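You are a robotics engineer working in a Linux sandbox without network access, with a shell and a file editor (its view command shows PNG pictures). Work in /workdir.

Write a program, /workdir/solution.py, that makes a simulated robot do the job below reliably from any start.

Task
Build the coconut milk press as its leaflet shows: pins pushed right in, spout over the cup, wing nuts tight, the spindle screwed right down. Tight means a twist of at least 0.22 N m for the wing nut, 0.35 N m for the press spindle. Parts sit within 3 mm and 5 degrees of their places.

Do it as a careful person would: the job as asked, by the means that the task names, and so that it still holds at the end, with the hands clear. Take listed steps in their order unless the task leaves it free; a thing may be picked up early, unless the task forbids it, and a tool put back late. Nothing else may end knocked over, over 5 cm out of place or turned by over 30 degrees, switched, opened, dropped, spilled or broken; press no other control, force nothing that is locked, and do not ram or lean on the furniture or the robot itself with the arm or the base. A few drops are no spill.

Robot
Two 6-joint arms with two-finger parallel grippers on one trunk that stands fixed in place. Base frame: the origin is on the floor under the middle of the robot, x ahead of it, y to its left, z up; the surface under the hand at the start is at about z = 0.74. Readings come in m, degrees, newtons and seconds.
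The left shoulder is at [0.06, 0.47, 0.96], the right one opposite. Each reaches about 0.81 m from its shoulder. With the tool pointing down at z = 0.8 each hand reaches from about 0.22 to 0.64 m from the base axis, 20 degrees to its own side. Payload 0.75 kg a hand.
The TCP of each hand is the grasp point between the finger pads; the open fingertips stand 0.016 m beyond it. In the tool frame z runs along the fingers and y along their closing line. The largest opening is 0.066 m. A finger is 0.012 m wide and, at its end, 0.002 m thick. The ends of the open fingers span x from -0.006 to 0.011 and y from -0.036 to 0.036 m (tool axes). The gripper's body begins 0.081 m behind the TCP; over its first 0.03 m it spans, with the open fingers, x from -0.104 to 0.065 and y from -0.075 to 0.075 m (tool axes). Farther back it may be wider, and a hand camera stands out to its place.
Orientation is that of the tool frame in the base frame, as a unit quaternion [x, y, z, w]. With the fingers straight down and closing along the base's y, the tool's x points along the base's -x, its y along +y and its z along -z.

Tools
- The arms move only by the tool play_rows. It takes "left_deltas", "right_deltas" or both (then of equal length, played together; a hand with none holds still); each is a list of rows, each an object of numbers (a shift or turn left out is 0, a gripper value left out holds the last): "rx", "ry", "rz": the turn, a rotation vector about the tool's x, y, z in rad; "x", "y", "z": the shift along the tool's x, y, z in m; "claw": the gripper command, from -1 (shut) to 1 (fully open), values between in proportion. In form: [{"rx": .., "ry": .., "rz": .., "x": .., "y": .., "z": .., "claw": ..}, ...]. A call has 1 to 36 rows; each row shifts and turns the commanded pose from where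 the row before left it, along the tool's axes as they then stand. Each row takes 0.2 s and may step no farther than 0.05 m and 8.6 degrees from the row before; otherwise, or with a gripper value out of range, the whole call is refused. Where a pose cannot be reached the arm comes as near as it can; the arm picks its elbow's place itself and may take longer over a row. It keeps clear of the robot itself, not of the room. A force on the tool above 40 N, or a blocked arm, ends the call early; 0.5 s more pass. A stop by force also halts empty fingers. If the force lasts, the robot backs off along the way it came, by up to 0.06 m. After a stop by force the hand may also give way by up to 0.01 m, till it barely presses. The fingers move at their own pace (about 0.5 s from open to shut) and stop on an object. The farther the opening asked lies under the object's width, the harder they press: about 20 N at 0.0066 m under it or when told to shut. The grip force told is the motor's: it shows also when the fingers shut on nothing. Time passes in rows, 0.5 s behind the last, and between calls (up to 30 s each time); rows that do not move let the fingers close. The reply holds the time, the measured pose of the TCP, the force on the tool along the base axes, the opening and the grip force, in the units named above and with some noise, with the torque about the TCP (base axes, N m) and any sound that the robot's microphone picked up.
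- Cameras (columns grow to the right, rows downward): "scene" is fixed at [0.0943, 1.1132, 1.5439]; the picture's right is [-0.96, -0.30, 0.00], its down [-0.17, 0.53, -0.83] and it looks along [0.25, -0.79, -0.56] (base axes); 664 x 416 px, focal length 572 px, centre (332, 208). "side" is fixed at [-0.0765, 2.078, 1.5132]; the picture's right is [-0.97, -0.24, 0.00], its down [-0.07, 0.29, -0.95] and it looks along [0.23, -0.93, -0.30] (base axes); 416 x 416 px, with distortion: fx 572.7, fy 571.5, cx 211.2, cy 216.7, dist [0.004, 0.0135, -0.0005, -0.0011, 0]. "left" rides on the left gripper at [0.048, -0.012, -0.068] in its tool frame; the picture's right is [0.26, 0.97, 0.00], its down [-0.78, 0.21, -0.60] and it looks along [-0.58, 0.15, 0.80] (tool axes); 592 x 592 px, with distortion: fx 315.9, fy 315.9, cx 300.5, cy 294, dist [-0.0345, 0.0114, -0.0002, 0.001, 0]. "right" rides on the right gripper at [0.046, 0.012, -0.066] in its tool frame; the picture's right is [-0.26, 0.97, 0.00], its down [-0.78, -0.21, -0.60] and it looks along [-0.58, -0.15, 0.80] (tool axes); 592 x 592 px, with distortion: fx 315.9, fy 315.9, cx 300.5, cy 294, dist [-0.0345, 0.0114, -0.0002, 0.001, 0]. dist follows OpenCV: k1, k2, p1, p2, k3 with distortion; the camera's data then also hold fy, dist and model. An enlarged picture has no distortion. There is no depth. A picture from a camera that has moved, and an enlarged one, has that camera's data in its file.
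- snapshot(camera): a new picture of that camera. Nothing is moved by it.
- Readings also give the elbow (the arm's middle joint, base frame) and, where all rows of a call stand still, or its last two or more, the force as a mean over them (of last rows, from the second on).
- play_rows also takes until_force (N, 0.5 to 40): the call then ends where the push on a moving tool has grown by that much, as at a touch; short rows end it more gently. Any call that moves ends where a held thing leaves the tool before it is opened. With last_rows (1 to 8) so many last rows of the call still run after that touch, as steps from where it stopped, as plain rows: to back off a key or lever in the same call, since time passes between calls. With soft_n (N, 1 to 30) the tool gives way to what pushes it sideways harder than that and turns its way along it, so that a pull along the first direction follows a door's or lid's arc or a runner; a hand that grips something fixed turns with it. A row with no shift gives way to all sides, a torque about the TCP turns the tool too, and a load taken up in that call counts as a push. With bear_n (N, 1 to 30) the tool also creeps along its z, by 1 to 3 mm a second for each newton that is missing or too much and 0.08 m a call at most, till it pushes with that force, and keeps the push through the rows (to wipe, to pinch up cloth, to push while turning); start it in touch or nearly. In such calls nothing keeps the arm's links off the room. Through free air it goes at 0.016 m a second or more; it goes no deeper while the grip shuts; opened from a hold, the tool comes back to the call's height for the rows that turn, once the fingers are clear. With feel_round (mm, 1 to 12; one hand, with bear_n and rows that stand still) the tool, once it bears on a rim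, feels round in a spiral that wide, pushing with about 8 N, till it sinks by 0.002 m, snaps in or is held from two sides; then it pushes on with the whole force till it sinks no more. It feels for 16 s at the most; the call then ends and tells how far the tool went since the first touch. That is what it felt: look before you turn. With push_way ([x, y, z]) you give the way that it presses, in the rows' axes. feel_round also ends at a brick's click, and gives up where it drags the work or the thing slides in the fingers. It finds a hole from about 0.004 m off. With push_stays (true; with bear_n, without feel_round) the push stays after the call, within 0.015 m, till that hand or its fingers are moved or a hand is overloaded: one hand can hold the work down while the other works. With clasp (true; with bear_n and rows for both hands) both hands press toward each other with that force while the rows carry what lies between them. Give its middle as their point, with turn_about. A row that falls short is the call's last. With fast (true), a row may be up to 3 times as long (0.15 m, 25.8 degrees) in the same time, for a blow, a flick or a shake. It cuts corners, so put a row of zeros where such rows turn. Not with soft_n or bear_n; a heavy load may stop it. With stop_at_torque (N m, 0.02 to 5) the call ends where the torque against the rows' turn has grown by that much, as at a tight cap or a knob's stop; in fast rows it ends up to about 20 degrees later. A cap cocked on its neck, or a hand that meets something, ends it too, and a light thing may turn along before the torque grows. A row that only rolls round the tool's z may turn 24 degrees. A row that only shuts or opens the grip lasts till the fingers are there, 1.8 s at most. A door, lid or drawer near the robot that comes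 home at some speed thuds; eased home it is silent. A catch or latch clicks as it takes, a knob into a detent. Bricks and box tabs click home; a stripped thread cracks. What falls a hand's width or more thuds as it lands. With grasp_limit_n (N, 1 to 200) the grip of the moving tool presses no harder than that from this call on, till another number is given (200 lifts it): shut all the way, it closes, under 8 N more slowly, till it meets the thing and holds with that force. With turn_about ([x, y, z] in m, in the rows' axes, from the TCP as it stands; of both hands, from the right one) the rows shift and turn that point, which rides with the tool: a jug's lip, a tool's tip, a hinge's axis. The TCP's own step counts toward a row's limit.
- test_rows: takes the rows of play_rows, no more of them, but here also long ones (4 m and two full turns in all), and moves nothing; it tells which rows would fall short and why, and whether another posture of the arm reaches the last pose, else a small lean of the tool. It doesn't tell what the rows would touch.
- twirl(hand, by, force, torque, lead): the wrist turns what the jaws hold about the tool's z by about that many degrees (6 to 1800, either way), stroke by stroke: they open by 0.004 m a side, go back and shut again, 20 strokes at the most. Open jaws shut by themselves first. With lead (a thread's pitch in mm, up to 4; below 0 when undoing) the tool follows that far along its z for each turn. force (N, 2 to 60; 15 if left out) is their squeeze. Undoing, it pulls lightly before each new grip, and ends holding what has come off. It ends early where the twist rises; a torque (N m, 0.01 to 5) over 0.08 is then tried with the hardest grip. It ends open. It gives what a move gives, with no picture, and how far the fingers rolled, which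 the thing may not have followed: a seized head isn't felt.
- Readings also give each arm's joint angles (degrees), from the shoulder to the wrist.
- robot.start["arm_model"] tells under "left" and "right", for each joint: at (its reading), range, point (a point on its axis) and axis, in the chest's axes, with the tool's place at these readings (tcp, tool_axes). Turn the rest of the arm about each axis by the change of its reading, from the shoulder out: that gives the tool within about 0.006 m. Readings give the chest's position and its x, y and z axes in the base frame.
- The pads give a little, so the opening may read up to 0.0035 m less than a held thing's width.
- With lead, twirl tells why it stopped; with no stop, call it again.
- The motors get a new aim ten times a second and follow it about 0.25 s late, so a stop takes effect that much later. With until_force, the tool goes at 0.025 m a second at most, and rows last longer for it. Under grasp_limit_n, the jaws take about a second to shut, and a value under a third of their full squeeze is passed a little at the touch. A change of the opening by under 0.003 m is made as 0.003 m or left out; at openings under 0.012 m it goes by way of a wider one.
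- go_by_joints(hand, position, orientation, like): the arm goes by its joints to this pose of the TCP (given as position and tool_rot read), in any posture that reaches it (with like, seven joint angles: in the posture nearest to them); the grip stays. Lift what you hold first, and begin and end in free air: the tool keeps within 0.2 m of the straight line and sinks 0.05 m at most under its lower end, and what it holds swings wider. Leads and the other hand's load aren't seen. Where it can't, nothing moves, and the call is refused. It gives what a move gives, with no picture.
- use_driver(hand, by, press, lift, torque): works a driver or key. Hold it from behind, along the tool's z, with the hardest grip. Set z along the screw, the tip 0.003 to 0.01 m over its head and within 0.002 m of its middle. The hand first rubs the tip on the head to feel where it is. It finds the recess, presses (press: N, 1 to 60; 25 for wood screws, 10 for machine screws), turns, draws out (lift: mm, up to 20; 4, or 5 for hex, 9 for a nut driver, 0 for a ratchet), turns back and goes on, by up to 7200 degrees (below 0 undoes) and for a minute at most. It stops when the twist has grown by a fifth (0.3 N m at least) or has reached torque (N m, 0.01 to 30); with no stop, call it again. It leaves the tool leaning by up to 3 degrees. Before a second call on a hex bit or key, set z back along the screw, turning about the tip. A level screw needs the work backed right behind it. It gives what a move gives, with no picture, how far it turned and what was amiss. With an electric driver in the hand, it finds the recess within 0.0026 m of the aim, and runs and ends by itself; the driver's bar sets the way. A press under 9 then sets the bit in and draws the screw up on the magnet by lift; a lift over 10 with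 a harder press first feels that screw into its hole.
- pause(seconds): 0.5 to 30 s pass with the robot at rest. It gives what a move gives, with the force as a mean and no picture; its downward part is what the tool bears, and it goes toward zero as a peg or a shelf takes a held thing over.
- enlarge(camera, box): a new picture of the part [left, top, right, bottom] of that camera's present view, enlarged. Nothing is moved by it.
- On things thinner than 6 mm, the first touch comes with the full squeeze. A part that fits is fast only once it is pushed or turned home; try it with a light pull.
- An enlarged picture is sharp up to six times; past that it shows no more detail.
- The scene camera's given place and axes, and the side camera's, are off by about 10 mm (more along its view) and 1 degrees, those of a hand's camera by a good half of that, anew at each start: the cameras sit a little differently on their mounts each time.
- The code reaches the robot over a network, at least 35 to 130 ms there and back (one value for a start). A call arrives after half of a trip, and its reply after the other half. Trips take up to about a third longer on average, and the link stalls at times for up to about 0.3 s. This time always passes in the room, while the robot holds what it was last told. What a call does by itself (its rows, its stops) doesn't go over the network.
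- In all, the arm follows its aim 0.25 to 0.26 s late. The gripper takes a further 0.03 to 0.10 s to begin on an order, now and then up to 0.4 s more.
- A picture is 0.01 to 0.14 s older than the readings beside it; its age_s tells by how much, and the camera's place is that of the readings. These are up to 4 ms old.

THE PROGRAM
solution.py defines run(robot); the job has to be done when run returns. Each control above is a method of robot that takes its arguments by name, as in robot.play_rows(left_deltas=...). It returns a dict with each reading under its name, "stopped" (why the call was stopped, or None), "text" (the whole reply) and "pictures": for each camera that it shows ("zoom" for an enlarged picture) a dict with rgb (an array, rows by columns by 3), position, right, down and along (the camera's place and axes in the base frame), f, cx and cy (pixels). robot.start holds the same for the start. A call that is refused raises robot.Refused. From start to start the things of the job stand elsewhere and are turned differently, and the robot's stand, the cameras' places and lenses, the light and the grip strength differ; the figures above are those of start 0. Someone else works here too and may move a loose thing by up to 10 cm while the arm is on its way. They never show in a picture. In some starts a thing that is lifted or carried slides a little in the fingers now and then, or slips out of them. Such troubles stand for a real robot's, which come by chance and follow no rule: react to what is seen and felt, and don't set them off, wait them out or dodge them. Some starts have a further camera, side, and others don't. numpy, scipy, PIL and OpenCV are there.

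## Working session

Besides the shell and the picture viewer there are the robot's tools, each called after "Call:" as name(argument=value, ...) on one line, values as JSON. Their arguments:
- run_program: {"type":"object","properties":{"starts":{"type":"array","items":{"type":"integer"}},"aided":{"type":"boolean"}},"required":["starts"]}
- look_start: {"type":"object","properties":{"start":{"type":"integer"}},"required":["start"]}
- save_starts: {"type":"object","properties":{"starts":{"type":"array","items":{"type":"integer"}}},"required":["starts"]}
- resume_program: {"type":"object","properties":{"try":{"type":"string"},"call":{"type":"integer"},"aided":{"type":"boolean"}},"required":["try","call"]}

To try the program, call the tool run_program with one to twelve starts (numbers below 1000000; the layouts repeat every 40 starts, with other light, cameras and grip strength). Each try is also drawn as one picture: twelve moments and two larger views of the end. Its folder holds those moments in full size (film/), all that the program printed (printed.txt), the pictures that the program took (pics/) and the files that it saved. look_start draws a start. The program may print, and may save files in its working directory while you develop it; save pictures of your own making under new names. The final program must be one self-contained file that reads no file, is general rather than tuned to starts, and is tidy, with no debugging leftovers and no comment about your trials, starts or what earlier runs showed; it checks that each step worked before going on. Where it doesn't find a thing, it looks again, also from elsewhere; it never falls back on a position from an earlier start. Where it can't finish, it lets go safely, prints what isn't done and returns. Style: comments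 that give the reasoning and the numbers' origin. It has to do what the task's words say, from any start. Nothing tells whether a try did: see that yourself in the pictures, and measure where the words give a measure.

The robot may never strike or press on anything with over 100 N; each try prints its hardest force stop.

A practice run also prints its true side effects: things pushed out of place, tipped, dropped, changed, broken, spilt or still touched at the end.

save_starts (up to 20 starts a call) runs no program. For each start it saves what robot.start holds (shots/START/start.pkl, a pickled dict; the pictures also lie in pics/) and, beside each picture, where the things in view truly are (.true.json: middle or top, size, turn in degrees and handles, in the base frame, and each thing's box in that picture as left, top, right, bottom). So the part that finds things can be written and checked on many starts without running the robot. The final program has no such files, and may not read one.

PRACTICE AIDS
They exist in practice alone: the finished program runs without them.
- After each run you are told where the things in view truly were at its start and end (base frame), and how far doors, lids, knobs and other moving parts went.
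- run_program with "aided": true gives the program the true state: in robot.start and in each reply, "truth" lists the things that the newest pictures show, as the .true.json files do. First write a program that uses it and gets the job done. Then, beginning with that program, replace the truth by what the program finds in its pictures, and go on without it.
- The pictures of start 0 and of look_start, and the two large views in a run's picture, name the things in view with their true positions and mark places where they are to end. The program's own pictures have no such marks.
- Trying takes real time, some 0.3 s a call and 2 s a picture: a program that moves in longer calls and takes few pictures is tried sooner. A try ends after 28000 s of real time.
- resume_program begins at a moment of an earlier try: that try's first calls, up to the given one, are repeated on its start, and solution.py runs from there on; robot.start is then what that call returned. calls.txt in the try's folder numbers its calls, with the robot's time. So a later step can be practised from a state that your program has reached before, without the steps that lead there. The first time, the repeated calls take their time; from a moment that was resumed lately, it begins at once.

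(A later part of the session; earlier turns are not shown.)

```bash
cd /workdir/src; cat 90_job.py 85_screw.py
```

```text
# ---------------------------------------------------------------- the job

# The leaflet's steps in their order; before them the base is brought within reach.
STEPS = ("cup", "left post", "right post", "left pin", "right pin", "pan", "basket", "plunger", "crosshead",
         "left nut", "right nut", "spindle")
PATIENCE = 3 * 3600  # s of real time; well short of the 28000 s at which a run is cut off


class Stuck(Exception):
    """The job can't be finished."""


class Job:
    def __init__(self, robot):
        self.rig = Rig(robot)
        self.eyes = Eyes(self.rig)
        self.finder = Finder(self.rig, self.eyes)
        self.planner = Planner(self.rig)
        self.hands = Hands(self.rig, self.eyes, self.finder)
        self.done = []
        self.deadline = time.monotonic() + PATIENCE

    def part(self, name):
        """The part that sits in the seat of this name."""
        return next((t for t in self.rig.things if t.seat == name), None)

    def seat(self, name):
        """The leaflet's places, each told from the parts that are there before it."""
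        base, side = self.finder.base, 1 if name.startswith("left") else -1
        post = self.part(name.split()[0] + " post")

        def on(thing, x, y, z, turned_by=np.eye(4)):
            return lambda: thing.T @ shift(x * MM, y * MM, z * MM) @ turned_by

        if name == "cup":
            return Seat(name, CUP, on(base, CUP_X, 0, PLATE), [base], 4)
        if name.endswith("post"):
            return Seat(name, POST, on(base, 0, side * POST_Y, PLATE), [base], SOCKET_TOP - PLATE)
        if name.endswith("pin"):
            return Seat(name, PIN, on(base, -SOCKET_X, side * POST_Y, PIN_Z, ALONG_X), [base], 31.2, 24, (0, 0, 31.2), Z, 0.04, force=25)
        if name == "pan":
            return Seat(name, PAN, on(base, 0, 0, RECESS_Z), [base], 8.7, radius=0.09)
        if name == "basket":
            return Seat(name, BASKET, on(self.part("pan"), 0, 0, PAN_FLOOR), [self.part("pan")], 6.5, radius=0.07)
        if name == "plunger":
            return Seat(name, PLUNGER, on(self.part("basket"), 0, 0, 0), [self.part("basket")], 65, radius=0.06)
        if name == "crosshead":
            posts = [self.part("left post"), self.part("right post")]

            def across():
                left, right = (carry(p.T, (SHOULDER_Z + 20) * MM * Z) for p in posts)
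                return frame(base.T[:3, 2], left - right, (left + right) / 2) @ shift(z=-20 * MM)

            return Seat(name, CROSSHEAD, across, posts, STUD_TOP - SHOULDER_Z, radius=0.105, wriggle=3.5)
        crosshead = self.part("crosshead")
        # A nut slides 3.5 mm onto its stud before the thread begins, the spindle 20 mm into its boss.
        if name.endswith("nut"):
            return Seat(name, NUT, on(post, 0, 0, STUD_TOP - 3.5), [post, crosshead], 3.5, 24, radius=0.035, wriggle=2.5, travel=8.5)
        return Seat(name, SPINDLE, on(crosshead, 0, 0, 6), [crosshead], 20, 24, travel=20.4)

    def put_aside(self, arm, T):
        """Put the held part down at the pose T, and see how it has come to lie."""
        thing = arm.held
        self.hands.put_down(arm, T)
        self.rig.things.remove(thing)
        try:
            fit = self.finder.close_up(thing.kind, thing.T)
        finally:
            self.rig.things.append(thing)
        print('   put down %.2f' % fit.merit, change(thing.T, fit.T) / np.repeat([MM, DEG], 3))
        if fit.merit < LIKELY:
            raise Lost(thing)
        thing.T = fit.T

    def tow(self):
        tower = Tower(self.rig, self.hands, self.planner)
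        for _ in range(5):
            if arm := self.holder():
                self.put_aside(arm, self.planner.aside(arm))
            arm, bite, poses, near = tower.choose()
            print('tow', tower.awkwardness(self.finder.base.T), arm and (arm.name, bite.centre, poses[-1][:2, 3], tower.awkwardness(poses[-1]), [t.name for t in near]))
            if not arm:
                return
            if near:
                thing, source = near[0], self.planner.source(near[0])
                plan = self.planner.detour(source, keep_off=lambda p: norm(poses[:, :2, 3] - p[:2], axis=1).min() < 0.18 + thing.shape.size)
                if not plan.arm:
                    tower.fixed.append(thing)
                    continue
                self.hands.take(plan, thing, source.out)
                self.put_aside(plan.arm, plan.end)
            else:
                tower.pull(arm, bite, poses)
                self.finder.relocate(arm)

    def holder(self):
        return next((arm for arm in self.rig.arms if arm.held), None)

    def fetch(self, seat):
        """Get a part for a seat into a hand that can put it in. Gives the arm and the part's pose there."""
        planner = self.planner
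        for _ in range(4):
            if arm := self.holder():
                end = planner.onward(arm, planner.target(arm.held, seat)) if arm.held.kind is seat.kind else None
                if end is not None and arm.bite.penalty < 1.5:
                    return arm, end
                self.put_aside(arm, planner.aside(arm))
            if all(t.seat for t in self.finder.found(seat.kind)):
                self.finder.find([seat.kind])
            loose = [t for t in self.finder.found(seat.kind) if not t.seat]
            if not loose:
                raise Stuck(f"no loose {seat.kind.name} is to be seen")
            # One that went in only part of the way comes first.
            begun = [t for t in loose if t.anchor]
            sources = [Spot(self.rig, t, t.T @ t.kind.symmetries, -seat.inward * (seat.depth + 0.014) * (t.kind not in (PIN, *THREADS))) for t in begun]
            t0 = time.time()
            options = [(planner.move(source, planner.target(source.thing, seat)), source) for source in sources or map(planner.source, loose)]
            plan, source = min(options, key=lambda o: o[0].cost)
            print(seat.name, 'plan %.2f' % plan.cost, plan.arm and (plan.arm.name, plan.bite.centre / MM, round(angle(plan.start[:3, :3] @ plan.bite.G[:3, 2], -Z) / DEG), round(angle(plan.end[:3, :3] @ plan.bite.G[:3, 2], -Z) / DEG)), '%.1fs' % (time.time() - t0))
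            if plan.cost > 3 and not begun:
                detour = planner.detour(source, planner.target(source.thing, seat))
                print('   detour %.2f' % detour.cost, detour.arm and (detour.arm.name, detour.end[:3, 3], detour.end[2, :3]), '%.1fs' % (time.time() - t0))
                if detour.cost + 1.5 < plan.cost:
                    self.hands.take(detour, source.thing, source.out)
                    self.put_aside(detour.arm, detour.end)
                    continue
            if not plan.arm:
                raise Stuck(f"no hold takes the {seat.kind.name} to its place")
            self.hands.take(plan, source.thing, source.out)
            return plan.arm, plan.end
        raise Trouble(f"the {seat.kind.name} doesn't come to lie within reach")

    def sits(self, name):
        """Whether a part is within the job's 3 mm and 5 degrees of its place; a pin has to be right in."""
        thing, seat = self.part(name), self.seat(name)
        off, turned_by = self.hands.inspect(thing, seat)
        return off < 2.8 and turned_by < 4.5 and (thing.kind is not PIN or seat.short(thing) < 1.3 * MM)

    def square_up(self):
        """Each measurement leaves some of the arm's error in the things. So start from how they must
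        be: the base flat on the table, and the parts that guide others in the middle of their play."""
        base = self.finder.base
        base.T = pose(rot(heading(base.T[:3, 0]) * Z), (*base.T[:2, 3], TABLE))
        for name in self.done:
            thing, seat = self.part(name), self.seat(name)
            thing.attach(base)
            if thing.kind in (POST, PAN, BASKET, CROSSHEAD):
                thing.T = seat.place() @ seat.variant(thing.T)

    def step(self, name):
        self.square_up()
        seat = self.seat(name)
        if not self.part(name):
            arm, end = self.fetch(seat)
            thing = arm.held
            self.hands.fit(arm, seat, end)
            thing.seat = name
            self.hands.leave(arm, self.finder.base)
        thing = self.part(name)
        tight = not seat.travel or Fork(self.hands, thing, seat).drive()
        if not (tight and (self.sits(name) or self.sits(name))):  # a second look, before it is taken again
            thing.seat = None
            raise Trouble(f"the {thing.name} doesn't sit right")
        self.done.append(name)

    def recover(self, trouble):
        """Get the hands free, and find out where things are now."""
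        lost = [trouble.thing] if isinstance(trouble, Lost) else []
        for arm in self.rig.arms:
            if arm.held and arm.width < 0.8 * MM:  # the fingers have shut on nothing
                lost.append(arm.held)
                arm.held.attach(None)
                self.rig.things.remove(arm.held)
                arm.held = None
            elif arm.tried:  # next time, holds unlike this one come first
                for bite in arm.tried[0].bites:
                    bite.penalty += (0.3 if lost else 0.8) * (norm(change(bite.G, arm.tried[1].G)[3:]) < 25 * DEG)
            arm.tried = None
            self.hands.back_off(arm)
        for thing in lost:
            self.finder.find_again(thing)
        if arm := self.holder():
            try:
                self.hands.check_hold(arm)
            except Trouble:
                self.put_aside(arm, self.planner.aside(arm))

    def insist(self, action, *arguments, tries=6):
        """Try something till it works, recovering after each mishap."""
        trouble = None
        for _ in range(tries):
            if time.monotonic() > self.deadline:
                raise Stuck("time is up")
            try:
                if trouble:
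                    self.recover(trouble)
                return action(*arguments)
            except (Trouble, ValueError) as caught:  # a picture with too little in it can upset a fit
                trouble = caught
                print('!!', __import__('traceback').format_exc(limit=-3) if not isinstance(caught, Trouble) else '')
                print(f"Trouble: {trouble}.")
        raise Stuck(trouble)

    def build(self):
        self.insist(self.finder.survey, tries=3)
        with contextlib.suppress(Stuck):  # the arms may reach the base where it is, if awkwardly
            self.insist(self.tow, tries=4)
        for name in STEPS:
            self.insist(self.step, name)

    def clear_hands(self):
        """Put down what is still held, and take both arms out of the way."""
        for arm in self.rig.arms:
            with contextlib.suppress(Trouble):
                self.hands.back_off(arm)
                if arm.held:
                    self.hands.put_down(arm, self.planner.aside(arm))
            with contextlib.suppress(Trouble):
                self.rig.park(arm)


def finish(job):
    try:
        job.build()
    except Stuck as reason:
        print(f"Giving up: {reason}.")
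    finally:
        job.clear_hands()
    undone = [name for name in STEPS if name not in job.done]
    print(f"Not done: {', '.join(undone)}." if undone else "The press is built.")


def run(robot):
    finish(Job(robot))


# ---------------------------------------------------------------- running threads down

class Thread:
    """A threaded part, in mm: its pitch, the height of its wings and the axis square to them, the
    opening that clears its hub, and how far past the wings' middle the fingertips go. torque is the
    least that counts as tight (N m)."""

    def __init__(self, pitch, wings, across, opening, past, torque):
        self.pitch, self.wings, self.opening, self.past = (v * MM for v in (pitch, wings, opening, past))
        self.across, self.torque = across, torque


THREADS = {NUT: Thread(1.25, 17, Y, 27, 8, 0.22), SPINDLE: Thread(2, 77, X, 40, 12, 0.35)}


class Fork:
    """Turns a wing nut or the spindle with the half-open fingers standing between its wings: the
    wrist rolls on, lifts clear, rolls back and comes down half a turn behind. Nothing is gripped,
    so the tool may lean, and a few mm off the middle do no harm."""

    END = 120 * DEG   # of a stroke; farther round, the case on the gripper's back nears the forearm
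    FREE = 51 * DEG   # from midway between the wings till a finger meets one

    def __init__(self, hands, thing, seat):
        self.hands, self.rig, self.thing, self.seat = hands, hands.rig, thing, seat
        self.thread = THREADS[thing.kind]
        self.friction = [0.12]  # twists read at the wrist while the thread runs free
        self.arm = self.lean = None

    def posture(self, raised):
        """Readings with the fingers midway between the wings, or raised clear above them."""
        arm, thread = self.arm, self.thread
        centre = carry(self.thing.T, thread.wings * Z) + raised * (thread.past + 0.014 + thread.opening / 2 * np.sin(self.lean)) * Z
        out = unit((centre - arm.shoulder) * [1, 1, 0])
        q = arm.posture(frame(out * np.sin(self.lean) - Z * np.cos(self.lean), cross(Z, out), centre) @ shift(z=thread.past - TIP * MM))
        q[5] = 0
        q[5] = wrap(heading(arm.chain(q).T[:3, 1]) - heading(self.thing.T[:3, :3] @ thread.across) + 35 * DEG, np.pi) - 35 * DEG
        return q

    def come(self):
        """Choose the arm and the least lean that leave room to reach, and go there."""
        options = []
        for self.arm, self.lean in itertools.product(self.rig.arms, np.arange(0, 31, 2.5) * DEG):
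            sweep = np.array([[*self.posture(raised)[:5], roll] for raised in (1, 0) for roll in np.linspace(-self.END, self.END, 9)])
            options.append((strain(sweep).max() + (self.lean / (14 * DEG)) ** 2, self.arm, self.lean, sweep))
        cost, self.arm, self.lean, sweep = min(options, key=lambda o: o[0])
        print('   fork', self.arm.name, 'lean %.0f cost %.2f' % (self.lean / DEG, cost))
        if not np.isfinite(cost):
            raise Trouble(f"no hand reaches over the {self.thing.name}")
        other = self.rig.other(self.arm)
        if self.rig.room(self.arm.balls(sweep), self.rig.things, other).min() < MARGIN:
            self.rig.park(other)
        self.arm.grip(self.thread.opening)
        self.rig.travel(self.arm, self.posture(1))

    def look(self):
        """See how the part stands under the raised hand."""
        thing = self.thing
        for doubt in (spread(2, (0.7, 0.7, 10)), spread(4, (2, 2, 45))):
            gauge = Gauge(self.hands.eyes, self.arm, thing.middle, {thing: doubt})
            gauge.take(self.hands.eyes.look(self.arm, thing.middle, thing.shape.size + 0.015))
            if gauge.scores[thing] > LIKELY:
                wings = carry(thing.T, self.thread.wings * Z)
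                thing.T = around(thing.T, wings, cross(thing.T[:3, 2], Z))
                print('   z %.1f' % (wings[2] / MM))
                return
        raise Lost(thing)

    def twist(self):
        return -self.arm.moment @ self.arm.T[:3, 2]

    def tighten(self):
        """Creep on to twice the torque that counts as tight, for the wrist's reading is good only to
        0.1 N m. The seats give: each degree adds about 0.025 N m."""
        arm, goal, step = self.arm, 2 * self.thread.torque + np.median(self.friction), 3 * DEG
        while arm.aim[5] < self.END + 35 * DEG:
            arm.play(arm.roll(arm.aim[5] + step) + [{}])
            print('      roll %.0f twist %.2f' % (arm.q[5] / DEG, self.twist()))
            if self.twist() > goal:
                return True
            step = np.clip((goal - self.twist()) / 0.03, 2, 8) * DEG
        return False

    def stroke(self):
        """Turn the part by up to half a turn. Tells whether it has come tight."""
        arm, thing, low, tight = self.arm, self.thing, self.posture(0), False
        arm.play(arm.roll(low[5]) + arm.rows(arm.lead(arm.paced(np.linspace([*arm.q[:5], low[5]], low, 8), 0.01))))
        miss = change(arm.T, arm.chain(low).T)[:3]
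        if miss[2] > -8 * MM:  # else a finger stands on a wing
            try:
                # At this pace the stop comes some 15 degrees late, about where the part is tight.
                arm.play(arm.roll(self.END, 12 * DEG), stop_at_torque=0.12)
                self.friction.append(self.twist())
            except Trouble as trouble:
                if "torque" not in str(trouble):
                    raise
                tight = self.tighten()
            ahead = heading(thing.T[:3, :3] @ self.thread.across) - heading(arm.T[:3, 1]) - self.FREE
            thing.T = moved(thing.T, -self.thread.pitch * (ahead % np.pi) / (2 * np.pi) * Z) @ turn(Z, -ahead)
        print('      stroke', miss / MM, 'twist %.2f' % self.friction[-1])
        back = arm.q[5] - 15 * DEG
        arm.play(arm.roll(back) + arm.rows(arm.lead(arm.paced(np.linspace([*arm.q[:5], back], [*self.posture(1)[:5], back], 8), 0.015))))
        if arm.adrift:
            arm.take_aim()
        return tight

    def drive(self):
        """Run the part down and tighten it. False if it doesn't come tight in the turns that takes."""
        self.come()
        for _ in range(int(2 * self.seat.travel / self.thread.pitch) + 8):
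            self.look()
            if self.stroke():
                self.look()
                return True
        return False
```

```bash
cd /workdir; cat src/40_arm.py; cat dev/p4.py dev/p2.py; cat dev/devsol.sh
```

```text
# ---------------------------------------------------------------- the arms
# Lengths and limits are those of robot.start["arm_model"]; its third joint is locked.

UPPER, ELBOW_SET, FORE, HAND = np.hypot(0.3, 0.06), np.arctan2(0.06, 0.3), 0.3, 0.1997
LOWEST = np.array([-175, -104, 2, -175, -105, -175]) * DEG
HIGHEST = np.array([175, 70, 178, 175, 126, 175]) * DEG
WIDEST = 0.066
# Friction, from hysteresis loops of these arms: degrees by which each joint trails its command,
# the same for each N m of its load, and degrees by which it hangs low for each N m.
LAG = np.array([0.23, 0.0, 0.0, 0.06, 0.06, 0.1])
LAG_BY_LOAD = np.array([0, 0.1, 0.105, 0, 0, 0])
DROOP = np.array([0, 0.165, 0.15, 0.5, 0.5, 0])
STIFFNESS = np.array([75, 265, 227, 32, 45, 10])  # N m / rad


def spin(a, i, j):
    """Rotation matrices that turn axis i toward axis j by the angles a."""
    R = np.zeros(np.shape(a) + (3, 3))
    R[..., 3 - i - j, 3 - i - j] = 1
    R[..., i, i] = R[..., j, j] = np.cos(a)
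    R[..., j, i] = np.sin(a)
    R[..., i, j] = -R[..., j, i]
    return R


class Chain:
    """An arm at the joint angles q (one set or many): tool pose T, joint axes and points on them."""

    def __init__(self, shoulder, q):
        q = np.moveaxis(np.asarray(q, float), -1, 0)
        waist = spin(q[0], 0, 1)
        fore = waist @ spin(q[1] + q[2], 2, 0)
        rolled = fore @ spin(q[3], 0, 1)
        R = rolled @ spin(q[4], 2, 0) @ spin(q[5], 0, 1)
        self.elbow = shoulder + UPPER * (waist @ spin(q[1] + ELBOW_SET, 2, 0))[..., 2]
        self.wrist = self.elbow + FORE * fore[..., 2]
        self.T = np.zeros(R.shape[:-2] + (4, 4))
        self.T[..., :3, :3], self.T[..., :3, 3], self.T[..., 3, 3] = R, self.wrist + HAND * R[..., 2], 1
        self.axes = np.stack([waist[..., 2], waist[..., 1], waist[..., 1], fore[..., 2], rolled[..., 1], R[..., 2]], -2)
        self.shoulder = shoulder + 0 * self.elbow
        self.points = np.stack([self.shoulder] * 2 + [self.elbow] + [self.wrist] * 3, -2)

    def jacobian(self, point):
        return np.vstack([cross(self.axes, point - self.points).T, self.axes.T])

    def load(self):
        """Gravity's torque on each joint (N m), from rough masses; it only scales fitted terms."""
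        masses = ((0.8, (self.shoulder + self.elbow) / 2, 2), (0.75, (self.elbow + self.wrist) / 2, 4),
                  (0.85, self.wrist + 0.075 * self.axes[..., 5, :], 6))
        return sum(9.81 * m * (cross(c[..., None, :] - self.points, -Z) * self.axes).sum(-1) * (np.arange(6) < n)
                   for m, c, n in masses)

    def balls(self):
        """Balls that fill the upper arm and the forearm."""
        t = np.linspace(0, 1, 7)[:, None]
        links = [a[..., None, :] * (1 - t) + b[..., None, :] * t
                 for a, b in ((self.shoulder, self.elbow), (self.elbow, self.wrist))]
        centres = np.concatenate([links[0][..., 3:6, :], links[1]], -2)
        return np.concatenate([centres, np.full(centres.shape[:-1] + (1,), 0.042)], -1)


def joints_for(shoulder, T):
    """Joint angles for tool poses, NaN out of reach. The wrist is always bent the same way, so that
    no move has to pass through a straight wrist."""
    w = T[..., :3, 3] - HAND * T[..., :3, 2] - shoulder
    with np.errstate(invalid="ignore"):
        bend = np.arccos(((w * w).sum(-1) - UPPER ** 2 - FORE ** 2) / (2 * UPPER * FORE))
    waist = np.arctan2(w[..., 1], w[..., 0])
    lean = (np.arctan2(np.hypot(w[..., 0], w[..., 1]), w[..., 2])
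            - np.arctan2(FORE * np.sin(bend), UPPER + FORE * np.cos(bend)))
    M = np.swapaxes(spin(waist, 0, 1) @ spin(lean + bend, 2, 0), -1, -2) @ T[..., :3, :3]
    return np.stack([waist, lean - ELBOW_SET, bend + ELBOW_SET, np.arctan2(M[..., 1, 2], M[..., 0, 2]),
                     np.arccos(np.clip(M[..., 2, 2], -1, 1)), np.arctan2(M[..., 2, 1], -M[..., 2, 0])], -1)


def strain(q):
    """How awkward a posture is: 0 when easy, infinite when out of bounds. Near a stretched elbow
    or a straight wrist a small move of the tool takes a large one of the joints."""
    def nearing(room, hard, soft):
        with np.errstate(invalid="ignore"):
            return np.where(room > hard * DEG, np.clip((soft * DEG - room) / ((soft - hard) * DEG), 0, 1) ** 2, np.inf)

    # Seen from the wrist, the case on the gripper's back stands 47 degrees off the tool's axis.
    case_to_forearm = np.arccos(-0.731 * np.sin(q[..., 4]) * np.cos(q[..., 5]) - 0.682 * np.cos(q[..., 4]))
    return (nearing(np.minimum(q - LOWEST, HIGHEST - q).min(-1), 3, 16) + 2 * nearing(q[..., 2] - ELBOW_SET, 14, 50)
            + 2 * nearing(q[..., 4], 8, 32) + nearing(case_to_forearm, 36, 50))


def told_place(picture):
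    """A camera's pose as the robot tells it."""
    axes = np.column_stack([picture[k] for k in ("right", "down", "along")])
    return pose(rot(cv2.Rodrigues(axes)[0]), picture["position"])


class Trouble(Exception):
    """A step went wrong; the text says what was seen or felt."""


class Arm:
    """One arm: what its motors read, where it truly is, and how to get it somewhere exactly.

    Callers deal in true poses. The motors' readings q differ from the true joint angles by
    offsets and sag, which are calibrated from pictures. The command (aim) in turn has to lead the
    readings by each joint's friction, and by a remainder (trim) that is learnt along the way.
    """

    def __init__(self, rig, name):
        self.rig, self.name = rig, name
        self.side = 1 if name == "left" else -1
        self.shoulder = np.array([0.06, 0.47 * self.side, 0.96])
        self.offsets, self.sag = np.zeros(6), np.zeros(6)
        self.trim, self.sense = np.zeros(6), np.zeros(6)
        self.adrift = True  # its command isn't known exactly
        self.held = self.bite = self.tried = None  # what it holds and how; the kind and bite last tried
        start = rig.robot.start
        self.read(start)
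        self.aim = self.q.copy()
        self.lens = start["pictures"][name]
        self.told_mount = self.mount = self.first_mount = inv(self.T) @ told_place(self.lens)

    def read(self, reply):
        a = np.array(reply[f"{self.name}_joint angles"])[[0, 1, 3, 4, 5, 6]] * DEG
        q = a * [-self.side, 1, 1, -self.side, 1, -self.side]
        # The angles come rounded to 0.1 degrees; the position is finer and makes up for that.
        chain = Chain(self.shoulder, q)
        J = chain.jacobian(chain.T[:3, 3])[:3]
        self.q = q + J.T @ np.linalg.solve(J @ J.T + 0.01 * np.eye(3), reply[f"{self.name}_position"] - chain.T[:3, 3])
        self.force = np.array(reply.get(f"{self.name}_mean force", reply[f"{self.name}_contact_force"]))
        self.moment = np.array(reply[f"{self.name}_moment"])
        self.width = reply[f"{self.name}_grip_width"]

    def errors(self, q):
        return self.offsets + self.sag * Chain(self.shoulder, q).load()

    def chain(self, q=None):
        q = self.q if q is None else q
        return Chain(self.shoulder, q + self.errors(q))

    @property
    def T(self):
        return self.chain().T

    @property
    def opening(self):
        """The grip's width in whole mm."""
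        return int(np.clip(round(self.width / MM), 0, WIDEST / MM))

    def posture(self, T, rough=False):
        """Readings that would put the tool at these true poses."""
        q = joints_for(self.shoulder, np.asarray(T))
        return q - (self.offsets if rough else self.errors(q - self.offsets))

    def balls(self, q=None, opening=None):
        """Balls that fill the arm, the hand and what it holds, in one posture or many."""
        chain = self.chain(q)
        balls = [chain.balls(), placed(chain.T, hand_balls(self.opening if opening is None else opening))]
        if self.held:
            balls.append(placed(chain.T @ self.held.local, self.held.kind.balls))
        return np.concatenate(balls, -2)

    def blinds(self, q=None):
        """The solids of the arm, as they stand in a camera's way: the fingers first."""
        chain = self.chain(q)
        links = ((chain.shoulder, chain.elbow), (chain.elbow, chain.wrist))
        return ([(fingers_shape(self.opening), chain.T, 0.7 * MM), (BODY, chain.T, 0)]
                + [(LINK, frame(b - a, chain.axes[1], a), 0) for a, b in links])

    def rows(self, aims):
        """Rows through these commands, split where a step is too long for one row."""
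        rows = []
        for aim in aims:
            for n in range(1, 200):
                T = Chain(self.shoulder, np.linspace(self.aim, aim, n + 1)).T
                steps = [np.r_[D[:3, 3], rotvec(D)] for D in (inv(a) @ b for a, b in zip(T, T[1:]))]
                if all(norm(s[:3]) < 0.049 and norm(s[3:]) < 8.5 * DEG for s in steps):
                    break
            rows += [dict(zip(("x", "y", "z", "rx", "ry", "rz"), map(float, s))) for s in steps]
            self.aim = aim
        return rows

    def roll(self, to, step=23 * DEG):
        """Rows that turn the last joint alone; those may be three times as long as others."""
        by, n = to - self.aim[5], int(abs(to - self.aim[5]) / step) + 1
        self.aim = np.r_[self.aim[:5], to]
        return [{"rz": float(by / n)}] * n

    def play(self, rows, **options):
        for i in range(0, len(rows), 36):
            reply = self.rig.call("play_rows", **{f"{self.name}_deltas": rows[i:i + 36]}, **options)
            if reply["stopped"]:
                self.aim, self.sense, self.adrift = self.q.copy(), np.zeros(6), True
                raise Trouble(f"the {self.name} arm stopped: {reply['stopped']}")

    def take_aim(self):
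        """In free air, tell the arm a command outright, so that its command is known again."""
        aim = self.lead(self.q[None])[0]
        T = Chain(self.shoulder, aim).T
        v = rotvec(T)
        self.rig.call("go_by_joints", hand=self.name, position=T[:3, 3].tolist(),
                      orientation=[*(unit(v) * np.sin(norm(v) / 2)).tolist(), float(np.cos(norm(v) / 2))])
        self.aim, self.adrift = aim, False

    def lead(self, path, share=0.8):
        """Commands that draw the joints along a path of readings. A little less than the whole
        friction is allowed for: falling short is easier to mend than overshooting."""
        load = Chain(self.shoulder, path).load()
        aims, before = [], self.q
        for q, lag, droop in zip(path, (LAG + LAG_BY_LOAD * np.abs(load)) * DEG, DROOP * load * DEG):
            self.sense = np.clip(self.sense + (q - before) / (0.05 * DEG), -1, 1)
            aims.append(q + self.trim - droop + share * self.sense * lag)
            before = q
        return aims

    def paced(self, path, step):
        """Points on a finely given path of readings, at most so far apart, easing in and out."""
        if not np.isfinite(path).all() or (path < LOWEST).any() or (path > HIGHEST).any():
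            raise Trouble(f"a move is out of the {self.name} arm's reach")
        T = Chain(self.shoulder, path).T
        turns = np.arccos(np.clip((np.einsum("nij,nij->n", T[1:, :3, :3], T[:-1, :3, :3]) - 1) / 2, -1, 1))
        effort = np.max([norm(np.diff(T[:, :3, 3], axis=0), axis=1) / step, turns / (7.5 * DEG),
                         np.abs(np.diff(path, axis=0)).max(1) / (12 * DEG)], 0)
        along = np.r_[0, np.cumsum(effort + 1e-9)]
        n = int(np.ceil(along[-1] + (along[-1] > 1.5)))
        pace = np.minimum(np.minimum(np.arange(n), np.arange(n)[::-1]) + 0.5, 1)
        marks = np.cumsum(pace) / pace.sum() * along[-1]
        return np.column_stack([np.interp(marks, along, q) for q in path.T])

    def run(self, *paths, step=0.035):
        """Go along finely given paths of readings, slowing down between them."""
        self.play(self.rows(self.lead(np.vstack([self.paced(path, step) for path in paths]))))

    def line(self, T, step=0.02, about=(0, 0, 0)):
        """Move straight to a true pose; the tool's point 'about' keeps to the line."""
        A, B = self.T @ shift(*about), T @ shift(*about)
        way = change(A, B)
        n = int(norm(way[:3]) / 0.005 + norm(way[3:]) / (3 * DEG)) + 1
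        poses = [nudged(A, way * k / n) @ shift(*-np.array(about)) for k in range(n + 1)]
        self.run(np.unwrap(self.posture(poses), axis=0), step=step)

    def trace(self, poses, **options):
        """One row for each of these true poses."""
        path = np.unwrap(self.posture(poses), axis=0)
        if not np.isfinite(path).all():
            raise Trouble(f"a move is out of the {self.name} arm's reach")
        self.play(self.rows(self.lead(path)), **options)

    def press(self, poses, forces, about=(0, 0, 0), **options):
        """One row for each of these true poses, with the tool's point 'about' pushing with a force.
        The joints differ tenfold in stiffness, so each is led by just what its share of the load bends it."""
        path = np.unwrap(self.posture(poses), axis=0)
        if not np.isfinite(path).all():
            raise Trouble(f"a move is out of the {self.name} arm's reach")
        aims = self.lead(path)
        for aim, q, T, force in zip(aims, path, poses, forces):
            J = self.chain(q).jacobian(carry(T, about))[:3]
            bend = force @ J / STIFFNESS
            aim += bend / max(norm(J @ bend) / 0.075, 1)  # with a lead of 0.1 m the robot calls the arm blocked
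        self.play(self.rows(aims), **options)

    def relax(self):
        """Take the push off what the tool is touching: command it to where it is."""
        self.sense = np.zeros(6)
        self.play(self.rows(self.lead(self.q[None])))

    def settle(self, T, about=(0, 0, 0), within=0.6 * MM, slack=None, tries=8):
        """In free air, creep on till the tool's point 'about' is where T puts it. An error along
        the direction 'slack' counts little. Gives the error that is left."""
        goal = self.posture(T)
        for k in range(tries + 1):
            miss = change(self.T, T, about)
            if slack is not None:
                miss[:3] -= 0.7 * slack * (miss[:3] @ slack)
            left = max(norm(miss[:3]), 0.05 * norm(miss[3:]))
            if left < within * (1 + k / tries) or k == tries or not np.isfinite(goal).all():
                return left
            error, sense = goal - self.q, self.sense
            self.trim += 0.6 * np.clip(error * (error * sense > 0), -DEG, DEG)
            aim = self.lead(goal[None])[0]
            # The robot passes over very small changes of a command; a little roll makes it attend.
            roll = np.eye(6)[5] * 2 * DEG
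            self.play(self.rows([aim + roll, aim - roll, aim]))

    def grip(self, width, **options):
        self.play([{"claw": float(np.clip(2 * width / WIDEST - 1, -1, 1))}], **options)
# which loose parts have no usable bite, and what blocks the nearest miss
from p2 import *
n=bad=0
for s in eval(sys.argv[1]):
    job=world(s); rig,P=job.rig,job.planner; job.finder.base.T=shift(.39,.025,TABLE) if 0 else job.finder.base.T
    for t in [t for t in rig.things if t.kind in PARTS]:
        sp=P.source(t); n+=1
        G=np.array([b.G for b in t.kind.bites]); best=(-1,)
        ok=False
        for arm in rig.arms:
            B=sp.bounds(arm,G)
            for i in np.argsort(B.min(0)):
                if not np.isfinite(B[:,i].min()): break
                if np.isfinite(sp.best(arm,G[i],t.kind.bites[i].opening,B[:,i])[0]): ok=True; break
                for k in np.flatnonzero(np.isfinite(B[:,i]))[:4]:
                    balls=placed(sp.stations(sp.poses[k]@G[i]),hand_balls(t.kind.bites[i].opening)).reshape(-1,4); r=rig.room(balls,skip=[t])
                    if r>best[0]: best=(r,balls,t.kind.bites[i])
            if ok: break
        if not ok:
            bad+=1; print(s,t.name,t.middle.round(2),'up',t.T[2,:3].round(2),'tops',np.unique(rig.top(carry(t.T,t.shape.corners))),('%s %s'%(best[2].centre/MM,worst(rig,best[1],[t])[:2])) if len(best)>1 else 'reach',flush=True)
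print(bad,n)
# planner dry run on worlds made from the truth
from tap import *
import mock, sys; sys.path.append('/workdir'); from tr import truth
RN={v:k for k,v in NAMES.items()}
def world(s):
    job=Job(mock.Mock(s)); rig=job.rig; TT=[t for t in truth(s) if t['name'] in RN]; rnd=np.random.default_rng(s)
    for t in sorted(TT,key=lambda t:KINDS[RN[t['name']]] in PARTS):
        k=KINDS[RN[t['name']]]; c=np.array(t['centre']); y=(t['yaw']+90)*DEG
        if k not in PARTS: T=lying(k,np.eye(4),y,[c[0],c[1],TABLE])
        elif k.stands or k is SPINDLE and t['tilt']<5: T=pose(rot(y*Z),c-rot(y*Z)@k.shape.middle)
        else:
            y0=t['yaw']*DEG; h=t['foot_top_z'][1]-t['foot_top_z'][0]
            if k is PIN: Rs=[rot(Z*(y0+j*np.pi))@ALONG_Y[:3,:3] for j in(0,1)]
            elif k is SPINDLE: Rs=[rot(Z*(y0+j*np.pi))@rot(Y*r*4.6*DEG)@rot(X*t['tilt']*DEG)@rot(Z*np.pi/2) for j in(0,1) for r in (1,-1)]
            else: Rs=[rot(Z*(y0+j*np.pi))@rot(X*t['tilt']*DEG) for j in(0,1)]
            Ts=[pose(R,c-R@k.shape.middle) for R in Rs]
            Ts=[moved(T,-Z*(carry(T,k.shape.corners)[:,2]-rig.top(carry(T,k.shape.corners),3*MM)).min()) for T in Ts]
            T=max(Ts,key=lambda T:min(rig.room(placed(T,k.balls),skip=[x for x in rig.things if x.kind is not FRAME_BOARD]),-.001)-abs(carry(T,k.shape.middle)[2]-c[2]))
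        rig.things.append(Thing(k,T))
    job.finder.base=b=job.finder.found(BASE)[0]
    if not job.finder.found(LEAFLET): rig.things.append(Thing(LEAFLET,shift(.82,0.02,TABLE)))
    for a in rig.arms: a.q=rig.rest(a); a.adrift=False
    return job
def tow(job,out):
    tower=Tower(job.rig,job.hands,job.planner); planner=job.planner; base=job.finder.base
    st=lambda: '(%.0f %.0f %+.0f)'%(*base.T[:2,3]/MM,heading(base.T[:3,0])/DEG); out.append(st())
    for _ in range(8):
        arm,bite,poses,near=tower.choose()
        if not arm: break
        if near:
            plan=planner.detour(planner.source(near[0]),keep_off=lambda p: norm(poses[:,:2,3]-p[:2],axis=1).min()<.18+near[0].shape.size)
            if plan.arm: near[0].T=plan.end
            else: tower.fixed.append(near[0])
            out.append('clr:'+near[0].name+('' if plan.arm else '!')); continue
        base.T=poses[-1]; out.append(arm.name[0].upper()+('p' if bite.centre[2]>.05 else 'x' if bite.width>30 else 'r'))
    out.append(st()+'=%.1f'%tower.awkwardness(base.T))
def steps(job,out):
    planner,rig=job.planner,job.rig
    for name in STEPS:
        seat=job.seat(name); tag=''
        for _ in range(3):
            loose=[t for t in job.finder.found(seat.kind) if not t.seat]
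            if not loose: return out.append('no '+name)
            plan,thing=min(((planner.move(planner.source(t),planner.target(t,seat)),t) for t in loose),key=lambda o:o[0].cost)
            if plan.cost<=3: break
            d,thing2=min(((planner.detour(planner.source(t),planner.target(t,seat)),t) for t in loose),key=lambda o:o[0].cost)
            if d.cost+1.5<plan.cost: thing=thing2
            if d.cost+1.5>=plan.cost: break
            thing.T=d.end; tag+='d%.0f'%d.cost
        if not plan.arm: tag+='S' if not any(any(planner.usable(planner.source(t)).values()) for t in loose) else 'T' if not any(planner.usable(planner.target(thing,seat)).values()) else ''
        if plan.arm:
            arm=plan.arm; arm.width=plan.bite.width*MM; arm.q=arm.posture(moved(plan.start@plan.bite.G,planner.source(thing).out)); thing.anchor,thing.local=arm,inv(plan.bite.G); arm.held=thing
            goal=arm.posture(moved(plan.end@plan.bite.G,-seat.inward*(seat.depth+.014)))
            if rig.route(arm,goal) is None:
                f,l=rig.way_out(arm,arm.q),rig.way_out(arm,goal); tag+='w' if rig.route(arm,l[-1],start=f[-1]) is not None else 'W' if rig.route(arm,l[-1],MARGIN/3,f[-1]) is not None else 'NOWAY'
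            arm.held=None; arm.q=rig.rest(arm); arm.width=WIDEST; thing.anchor=None
        if plan.cost>3 or tag.strip('w'): out.append('%s:%s%s%.1f'%(''.join(w[0] for w in name.split()[:-1])+name.split()[-1][:3],tag,'>' if tag else '',plan.cost))
        thing.T=seat.place()@shift(z=-seat.travel); thing.attach(job.finder.base); thing.seat=name
if __name__=='__main__':
    for s in eval(sys.argv[2]):
        job=world(s); out=[]; t0=time.time()
        if 'f' in sys.argv[1]: job.finder.base.T=moved(job.finder.base.T,.06*X)
        tow(job,out)
        if 's' in sys.argv[1]: steps(job,out)
        print(s,*out,'%.0fs'%(time.time()-t0),flush=True)
#!/bin/bash
# usage: devsol.sh "args of full()"
cat > /workdir/solution.py <<F
import sys; sys.path.append('/workdir/dev')
from tap import *
def run(robot): full(robot,$1)
F
```

```bash
cd /workdir; cat src/30_parts.py; export OMP_NUM_THREADS=1 OPENBLAS_NUM_THREADS=1; cd dev; (python p4.py "range(0,20)" > /tmp/p4a.txt & python p4.py "range(20,40)" > /tmp/p4b.txt; wait); cat /tmp/p4a.txt /tmp/p4b.txt
```

```text
# ---------------------------------------------------------------- the kit and the hand
# All sizes are in mm, measured by fitting these shapes to enlarged pictures of the real things.
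# Each part's z points up in the finished press. The press's x points from the cup to the
# pedestal, on whose axis its origin lies.

TABLE = 0.74          # height of the table, from the job's description
BOARD = 8 * MM        # thickness of the two boards that the parts are laid out on
PLATE, CUP_X, RECESS_Z, PAN_FLOOR = 12, -94, 47.3, 13
POST_Y, SOCKET_X, SOCKET_TOP, PIN_Z, SHOULDER_Z, STUD_TOP = 80, 16.3, 47.1, 28.2, 138, 166


def base_shape():
    s = Shape(3)
    s.prism(rectangle(-129.3, 65.3, -101.3, 101.3), 0.7, PLATE - 0.7, edges="")
    corners = rectangle(-127.5, 63.5, -99.5, 99.5)  # axes of the plate's rounded edges
    for a, b in zip(corners, np.roll(corners, -1, 0)):
        for z in (2.5, PLATE - 2.5):
            s.outline([*a, z], [*b, z], 2.5, blur=0.2)
    s.round(52, PLATE, RECESS_Z, edges="b", blur=0.3)
    s.round(52, RECESS_Z, 56, bore=30.5, edges="tTB")
    s.outline(PLATE * Z, 56 * Z, 52)
    s.round(32, PLATE, 16, shift(CUP_X), bore=29, edges="tT")
    for y in (POST_Y, -POST_Y):
        F = shift(0, y)
        s.prism(square(14.5), PLATE, SOCKET_TOP, F, edges="t")
        s.loop(square(10.3), SOCKET_TOP, F)
        s.prism(rectangle(-SOCKET_X, 20, -14.4, 14.4), PLATE, 41.2, F, edges="bs")
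        for x in (-SOCKET_X, 20):
            s.line([x, -14.4, 41.2], [x, 14.4, 41.2], F)
        s.circle(3.4, -SOCKET_X, shift(0, y, PIN_Z) @ ALONG_X)
    return s.finish()


def board_shape(holders):
    s = Shape(3)
    s.prism(rectangle(-150, 150, -125, 125), 0, 8, blur=0.3)
    if holders:
        for y in (85, 25):
            s.prism(square(15), 8, 24, shift(100, y))
            s.loop(square(10), 24, shift(100, y))
        s.round(18, 8, 50, shift(85, -60), bore=8.9, edges="tbsT")
    return s.finish()


def cup_shape():
    s = Shape(2)
    s.round(26, 0, 2.5, edges="b", blur=0.2)
    s.round(26.2, 2.5, 19, bore=25.5, edges="")
    s.round(27.1, 19, 37, bore=26.4, edges="")
    s.round(28, 37, 38, bore=26.5, edges="tT")
    s.circle(24.5, 2.5, blur=0.3)
    for z in range(1, 37, 3):  # the wall widens toward the rim
        s.outline(z * Z, (z + 3) * Z, 26 + 2 * (z + 1.5) / 38)
    return s.finish()


def pan_shape():
    s = Shape(3)
    s.round(30, 0, 9, edges="b", blur=0.3)
    s.round(60, 9, PAN_FLOOR, edges="")
    s.round(60, PAN_FLOOR, 30, bore=57, edges="")
    s.outline(9 * Z, 30 * Z, 60)
    for r, z in ((60, 30), (57, 30), (57, PAN_FLOOR), (60, 9)):
        s.circle(r, z, arc=(-167, 167))
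    for side in (1, -1):  # the spout's two walls
        s.prism(rectangle(-86, -61, side * 8.3, side * 10.8), 9, 26.8, edges="")
        for y, z in ((10.8, 26.8), (8.3, 26.8), (8.3, PAN_FLOOR), (10.8, 9)):
            s.line([-86, side * y, z], [-61, side * y, z])
        s.line([-86, side * 10.8, 9], [-86, side * 10.8, 26.8])
    s.line([-86, -8.3, PAN_FLOOR], [-86, 8.3, PAN_FLOOR])
    for a in (45, 135, 225, 315):  # the lugs that centre the basket
        s.prism(rectangle(43.6, 50.2, -4.2, 4.2), PAN_FLOOR, 19.5, turn(Z, a * DEG), edges="tb", blur=0.4)
    return s.finish()


def basket_shape():
    s = Shape(2.5)
    s.round(42.5, 0, 65, bore=40.6, edges="tTBbs")
    return s.finish()


def plunger_shape():
    s = Shape(2)
    s.round(39, 0, 7.2, edges="tbs")
    s.round(11, 7.2, 72.7)
    s.circle(10, 74)
    return s.finish()


def post_shape():
    s = Shape(2)
    s.prism(square(6), 0, 3, edges="")
    s.prism(square(8), 3, SHOULDER_Z)
    s.loop(square(8), 25.5)
    s.round(3.9, SHOULDER_Z, 164.8, edges="bs")
    s.circle(3, STUD_TOP)
    for x in (8, -8):
        s.circle(3.5, x, shift(0, 0, PIN_Z - PLATE) @ ALONG_X, blur=0.4)
    return s.finish()


def pin_shape():
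    """The pin's z runs from its eight-sided head to its tip."""
    s = Shape(1)
    s.prism([7.75 * level((k + 0.5) * np.pi / 4)[:2] for k in range(8)], -19.4, 0, blur=0.1)
    s.round(3, 0, 28.2, edges="s")
    s.circle(1.45, 31.2)
    s.corners.append(31.2 * Z)
    return s.finish()


def leaflet_shape():
    """A folded card that stands like a roof; its x points away from the reader."""
    s = Shape(8)
    s.hull([[x, y, z] for y in (-210, 210) for x, z in ((-96, 0), (96, 0), (42, 265))])
    corners = np.array([[-96, -210, 0], [-96, 210, 0], [42, 210, 265], [42, -210, 265]])
    for a, b in zip(corners, np.roll(corners, -1, 0)):
        s.line(a, b, blur=1)
    return s.finish()


def crosshead_shape():
    s = Shape(2.5)
    s.prism(rectangle(-17, 17, -96, 96), 0, 16)
    s.round(16, 16, 26, bore=9.9, edges="tbsT")
    for y in (POST_Y, -POST_Y):
        s.circle(4.6, 16, shift(0, y))
    return s.finish()


def nut_shape():
    s = Shape(1)
    s.round(9.05, 0, 13.3, bore=4.37, edges="tbsTB")
    wing = np.array([[8.9, 4.8], [18.75, 11.6], [20.85, 21.15], [14.25, 22.95], [8.8, 15.1]])
    for side in (1, -1):
        s.prism(wing * [side, 1], -1.96, 1.96, turn(X, np.pi / 2), edges="tb", blur=0.15)
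    return s.finish()


def spindle_shape():
    s = Shape(1.5)
    s.round(7.9, 2, 40.4, edges="s", blur=0.3)
    s.circle(5.4, 0)
    s.corners.append(np.zeros(3))
    s.round(12, 40.4, 86)
    bar = shift(0, 0, 77.1) @ ALONG_Y
    s.round(5, -30.7, 30.7, bar, edges="s")
    for F in (bar, bar @ turn(X, np.pi)):
        s.round(7.9, 32.2, 52.5, F, edges="sb")
        s.circle(5.9, 54.5, F, blur=0.3)
    return s.finish()


def finger_section(depth, width):
    """A finger's x range and y range (mm, tool axes) at this depth behind its tip."""
    inner = width / 2 + 0.1 * depth
    return -1.3 - 0.361 * depth, 8.95 + 0.188 * depth, inner, width / 2 + min(0.9 + 0.478 * depth, 25)


TIP = 16  # the fingertips' z in the tool frame, from the robot's description


@functools.cache
def fingers_shape(width):
    """Both fingers at an opening in whole mm, with the edges that show in their own camera."""
    s = Shape(1.5)
    for side in (1, -1):
        def corner(i, j, depth):
            section = finger_section(depth, width)
            return [section[i], side * section[j], TIP - depth]

        def window(slope, depth):  # the three-cornered hole, on the inner face
            return [2.5 + slope * (depth - 17.5), side * finger_section(depth, width)[2], TIP - depth]

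        for depths in ((0, 50), (50, 82)):
            s.hull([corner(i, j, d) for i in (0, 1) for j in (2, 3) for d in depths])
        s.round(10.7, width / 2 + 6, width / 2 + 25, shift(17, 0, -54) @ turn(X, -side * np.pi / 2), edges="")
        for i, j, depth in ((1, 3, 42), (0, 2, 60), (1, 2, 42), (0, 3, 50)):
            s.line(corner(i, j, 0), corner(i, j, depth))
        s.line(corner(0, 2, 0), corner(1, 2, 0))
        for slope, depth in ((0.19, 42), (-0.361, 60)):
            s.line(window(slope, 17.5), window(slope, depth))
    return s.finish()


def body_shape():
    """The gripper behind its fingers, and the wrist: rail, motor, camera, spare camera's case."""
    s = Shape()
    for x0, x1, y, z0, z1 in ((-25, 25, 75, -105, -81), (-32, 32, 32, -215, -81), (25, 68, 26, -100, -64),
                              (-104, -30, 25, -152, -102)):
        s.prism(rectangle(x0, x1, -y, y), z0, z1, edges="")
    return s.finish()


@functools.cache
def hand_balls(width):
    """Balls (x, y, z, radius; m) that fill the hand at an opening in whole mm."""
    balls = []
    for depth in (1, 3.5, 6.5, 10, 14, 19, 25, 32, 41, 52, 66, 80):
        x0, x1, inner, outer = finger_section(depth, width)
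        r = (outer - inner) / 2
        for x in np.linspace(x0 + r, x1 - r + 7 * (depth > 60), 4 if depth < 12 else 3):
            balls += [[x, side * (inner + r), TIP - depth, r] for side in (1, -1)]
    balls += [[x, y, -94, 15] for x in (-12, 12) for y in np.linspace(-63, 63, 7)]
    balls += [[0, 0, z, 36] for z in (-120, -145, -170, -200)]
    balls += [[54, y, -80, 17] for y in (-12, 12)] + [[35, 0, -95, 13]]
    balls += [[-78, 0, -127, 31], [-48, 0, -130, 24]]
    return np.array(balls) * MM


def part_balls(shape, most=110):
    """Balls that stand for a carried part."""
    balls = np.column_stack([shape.points, np.abs(shape.radii)])
    wide = balls[:, 3] > 12.5 * MM  # one ball would bulge far past the ends of a wide round piece
    rings = [np.array([*p + r * level(a), 0]) for *p, r in balls[wide] for a in np.arange(12) * np.pi / 6]
    balls = np.unique(np.vstack([balls[~wide], *rings]).round(4), axis=0)
    chosen, far = [0], norm(balls - balls[0], axis=1)
    while len(chosen) < most and far.max() > 2 * MM:
        chosen.append(far.argmax())
        far = np.minimum(far, norm(balls - balls[chosen[-1]], axis=1))
    return balls[chosen]


def box_shape(x0, x1, y0, y1, z0, z1):
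    s = Shape()
    s.prism(rectangle(x0, x1, y0, y1), z0, z1, edges="")
    return s.finish()


BODY = body_shape()
LINK = box_shape(-30, 30, -35, 35, 0, 300)
3 spindle [ 0.62 -0.39  0.75] up [ 1.   -0.08  0.  ] tops [0.74 0.75] [ 0.  0. 50.] [(0.5, 'frame board'), (3.6, 'base')]
4 wing nut [ 0.34 -0.35  0.75] up [0. 1. 0.] tops [0.74 0.75] [ 0.  0. 19.] [(-1.7, 'frame board'), (6.3, 'base')]
8 spindle [ 0.57 -0.4   0.76] up [ 1.   -0.08  0.  ] tops [0.74 0.75] [ 0.  0. 50.] [(-4.9, 'frame board'), (12.1, 'base')]
11 wing nut [ 0.36 -0.38  0.75] up [0. 1. 0.] tops [0.74 0.75] [ 0.  0. 19.] [(-1.7, 'frame board'), (6.3, 'base')]
12 wing nut [ 0.4  -0.39  0.75] up [0. 1. 0.] tops [0.74 0.75] [ 0.  0. 19.] [(-1.7, 'frame board'), (6.3, 'base')]
13 wing nut [ 0.36 -0.37  0.75] up [ 0.    0.85 -0.53] tops [0.74 0.75] [ 0.  0. 19.] [(-2.0, 'frame board'), (-1.5, 'base')]
13 wing nut [ 0.49 -0.37  0.75] up [0. 1. 0.] tops [0.74 0.75] [ 0.  0. 19.] [(-1.7, 'frame board'), (6.3, 'base')]
14 wing nut [ 0.35 -0.4   0.75] up [0. 1. 0.] tops [0.74] [ 0.  0. 19.] [(-0.1, 'frame board'), (4.6, 'base')]
16 wing nut [ 0.3  -0.26  0.75] up [0. 1. 0.] tops [0.74 0.75] [ 0.  0. 19.] [(-1.7, 'frame board'), (6.3, 'base')]
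18 wing nut [ 0.51 -0.46  0.75] up [ 0.    0.97 -0.22] tops [0.74 0.75] [ 0.  0. 19.] [(-1.1, 'frame board'), (1.1, 'crosshead')]
18 spindle [ 0.65 -0.37  0.76] up [1.   0.08 0.  ] tops [0.74 0.75] [ 0.  0. 60.] [(-49.7, 'base'), (-49.7, 'basket')]
19 spindle [ 0.66 -0.37  0.76] up [1.   0.08 0.  ] tops [0.74 0.75] [ 0.  0. 60.] [(-49.7, 'base'), (-49.7, 'basket')]
12 240
20 wing nut [ 0.44 -0.36  0.75] up [0. 1. 0.] tops [0.74 0.75] [ 0.  0. 19.] [(-2.6, 'frame board'), (5.4, 'base')]
22 spindle [ 0.56 -0.4   0.76] up [ 1.   -0.08  0.  ] tops [0.74 0.75] [ 0.  0. 50.] [(-2.2, 'frame board'), (12.1, 'base')]
23 pin [ 0.29 -0.16  0.75] up [ 0. -1.  0.] tops [0.74] [  0.   0. -13.] [(0.1, 'frame board'), (2.0, 'base')]
24 wing nut [ 0.37 -0.45  0.75] up [0. 1. 0.] tops [0.74 0.75] [ 0.  0. 19.] [(-1.7, 'frame board'), (6.3, 'base')]
26 wing nut [ 0.5  -0.42  0.75] up [0. 1. 0.] tops [0.74] [ 0.  0. 19.] [(-0.0, 'frame board'), (3.1, 'base')]
27 pin [ 0.39 -0.01  0.75] up [ 0. -1.  0.] tops [0.74] [  0.   0. -13.] [(-3.5, 'frame board'), (4.5, 'base')]
27 wing nut [ 0.34 -0.28  0.75] up [ 0.    0.69 -0.72] tops [0.74 0.75] [ 0.  0. 19.] [(0.2, 'base'), (0.2, 'basket')]
27 wing nut [ 0.48 -0.28  0.75] up [ 0.    0.72 -0.69] tops [0.74 0.75] [0.  0.  7.5] [(-0.8, 'base'), (-0.8, 'basket')]
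28 wing nut [ 0.39 -0.36  0.75] up [ 0.    0.82 -0.57] tops [0.74] [ 0.  0. 19.] [(-1.3, 'frame board'), (-0.6, 'base')]
28 spindle [ 0.56 -0.32  0.76] up [1.   0.08 0.  ] tops [0.74 0.75] [ 0.  0. 50.] [(0.2, 'frame board'), (11.2, 'base')]
29 spindle [ 0.64 -0.39  0.75] up [1.   0.08 0.02] tops [0.74] [ 0.  0. 60.] [(-57.1, 'base'), (-57.1, 'basket')]
30 spindle [ 0.63 -0.31  0.75] up [1.   0.08 0.02] tops [0.74 0.75] [ 0.  0. 60.] [(-56.6, 'base'), (-56.6, 'basket')]
31 wing nut [ 0.44 -0.34  0.75] up [0. 1. 0.] tops [0.74 0.75] [ 0.  0. 19.] [(-2.6, 'frame board'), (5.4, 'base')]
32 wing nut [ 0.41 -0.28  0.75] up [0. 1. 0.] tops [0.74 0.75] [ 0.  0. 19.] [(-1.7, 'frame board'), (6.3, 'base')]
33 spindle [ 0.56 -0.24  0.76] up [1.   0.08 0.  ] tops [0.74 0.75] [ 0.  0. 50.] [(-8.7, 'frame board'), (-5.0, 'post')]
34 wing nut [ 0.32 -0.33  0.75] up [ 0.    0.97 -0.22] tops [0.74 0.75] [ 0.  0. 19.] [(-0.0, 'frame board'), (8.0, 'base')]
34 wing nut [ 0.44 -0.4   0.75] up [0. 1. 0.] tops [0.74 0.75] [ 0.  0. 19.] [(-1.7, 'frame board'), (6.3, 'base')]
34 spindle [ 0.65 -0.33  0.75] up [ 1.   -0.08  0.02] tops [0.74 0.75] [ 0.  0. 60.] [(-57.1, 'base'), (-57.1, 'basket')]
36 pin [ 0.33 -0.2   0.75] up [ 0. -1.  0.] tops [0.74] [  0.   0. -13.] [(-3.5, 'frame board'), (4.5, 'base')]
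36 spindle [ 0.58 -0.36  0.76] up [1.   0.08 0.  ] tops [0.74 0.75] [ 0.  0. 50.] [(-2.1, 'frame board'), (11.0, 'base')]
37 pin [ 0.41 -0.11  0.75] up [ 0. -1.  0.] tops [0.74] [  0.   0. -13.] [(-1.6, 'frame board'), (1.6, 'base')]
37 spindle [ 0.66 -0.32  0.75] up [1.   0.08 0.02] tops [0.74 0.75] [ 0.  0. 60.] [(-56.5, 'base'), (-56.5, 'basket')]
38 wing nut [ 0.35 -0.3   0.75] up [0. 1. 0.] tops [0.74 0.75] [ 0.  0. 19.] [(-1.7, 'frame board'), (6.3, 'base')]
38 spindle [ 0.65 -0.32  0.76] up [ 1.   -0.08  0.  ] tops [0.74 0.75] [ 0.  0. 60.] [(-49.7, 'base'), (-49.7, 'basket')]
39 wing nut [ 0.29 -0.38  0.75] up [0.   0.99 0.12] tops [0.74 0.75] [ 0.  0. 19.] [(-0.6, 'frame board'), (7.4, 'base')]
25 240
```

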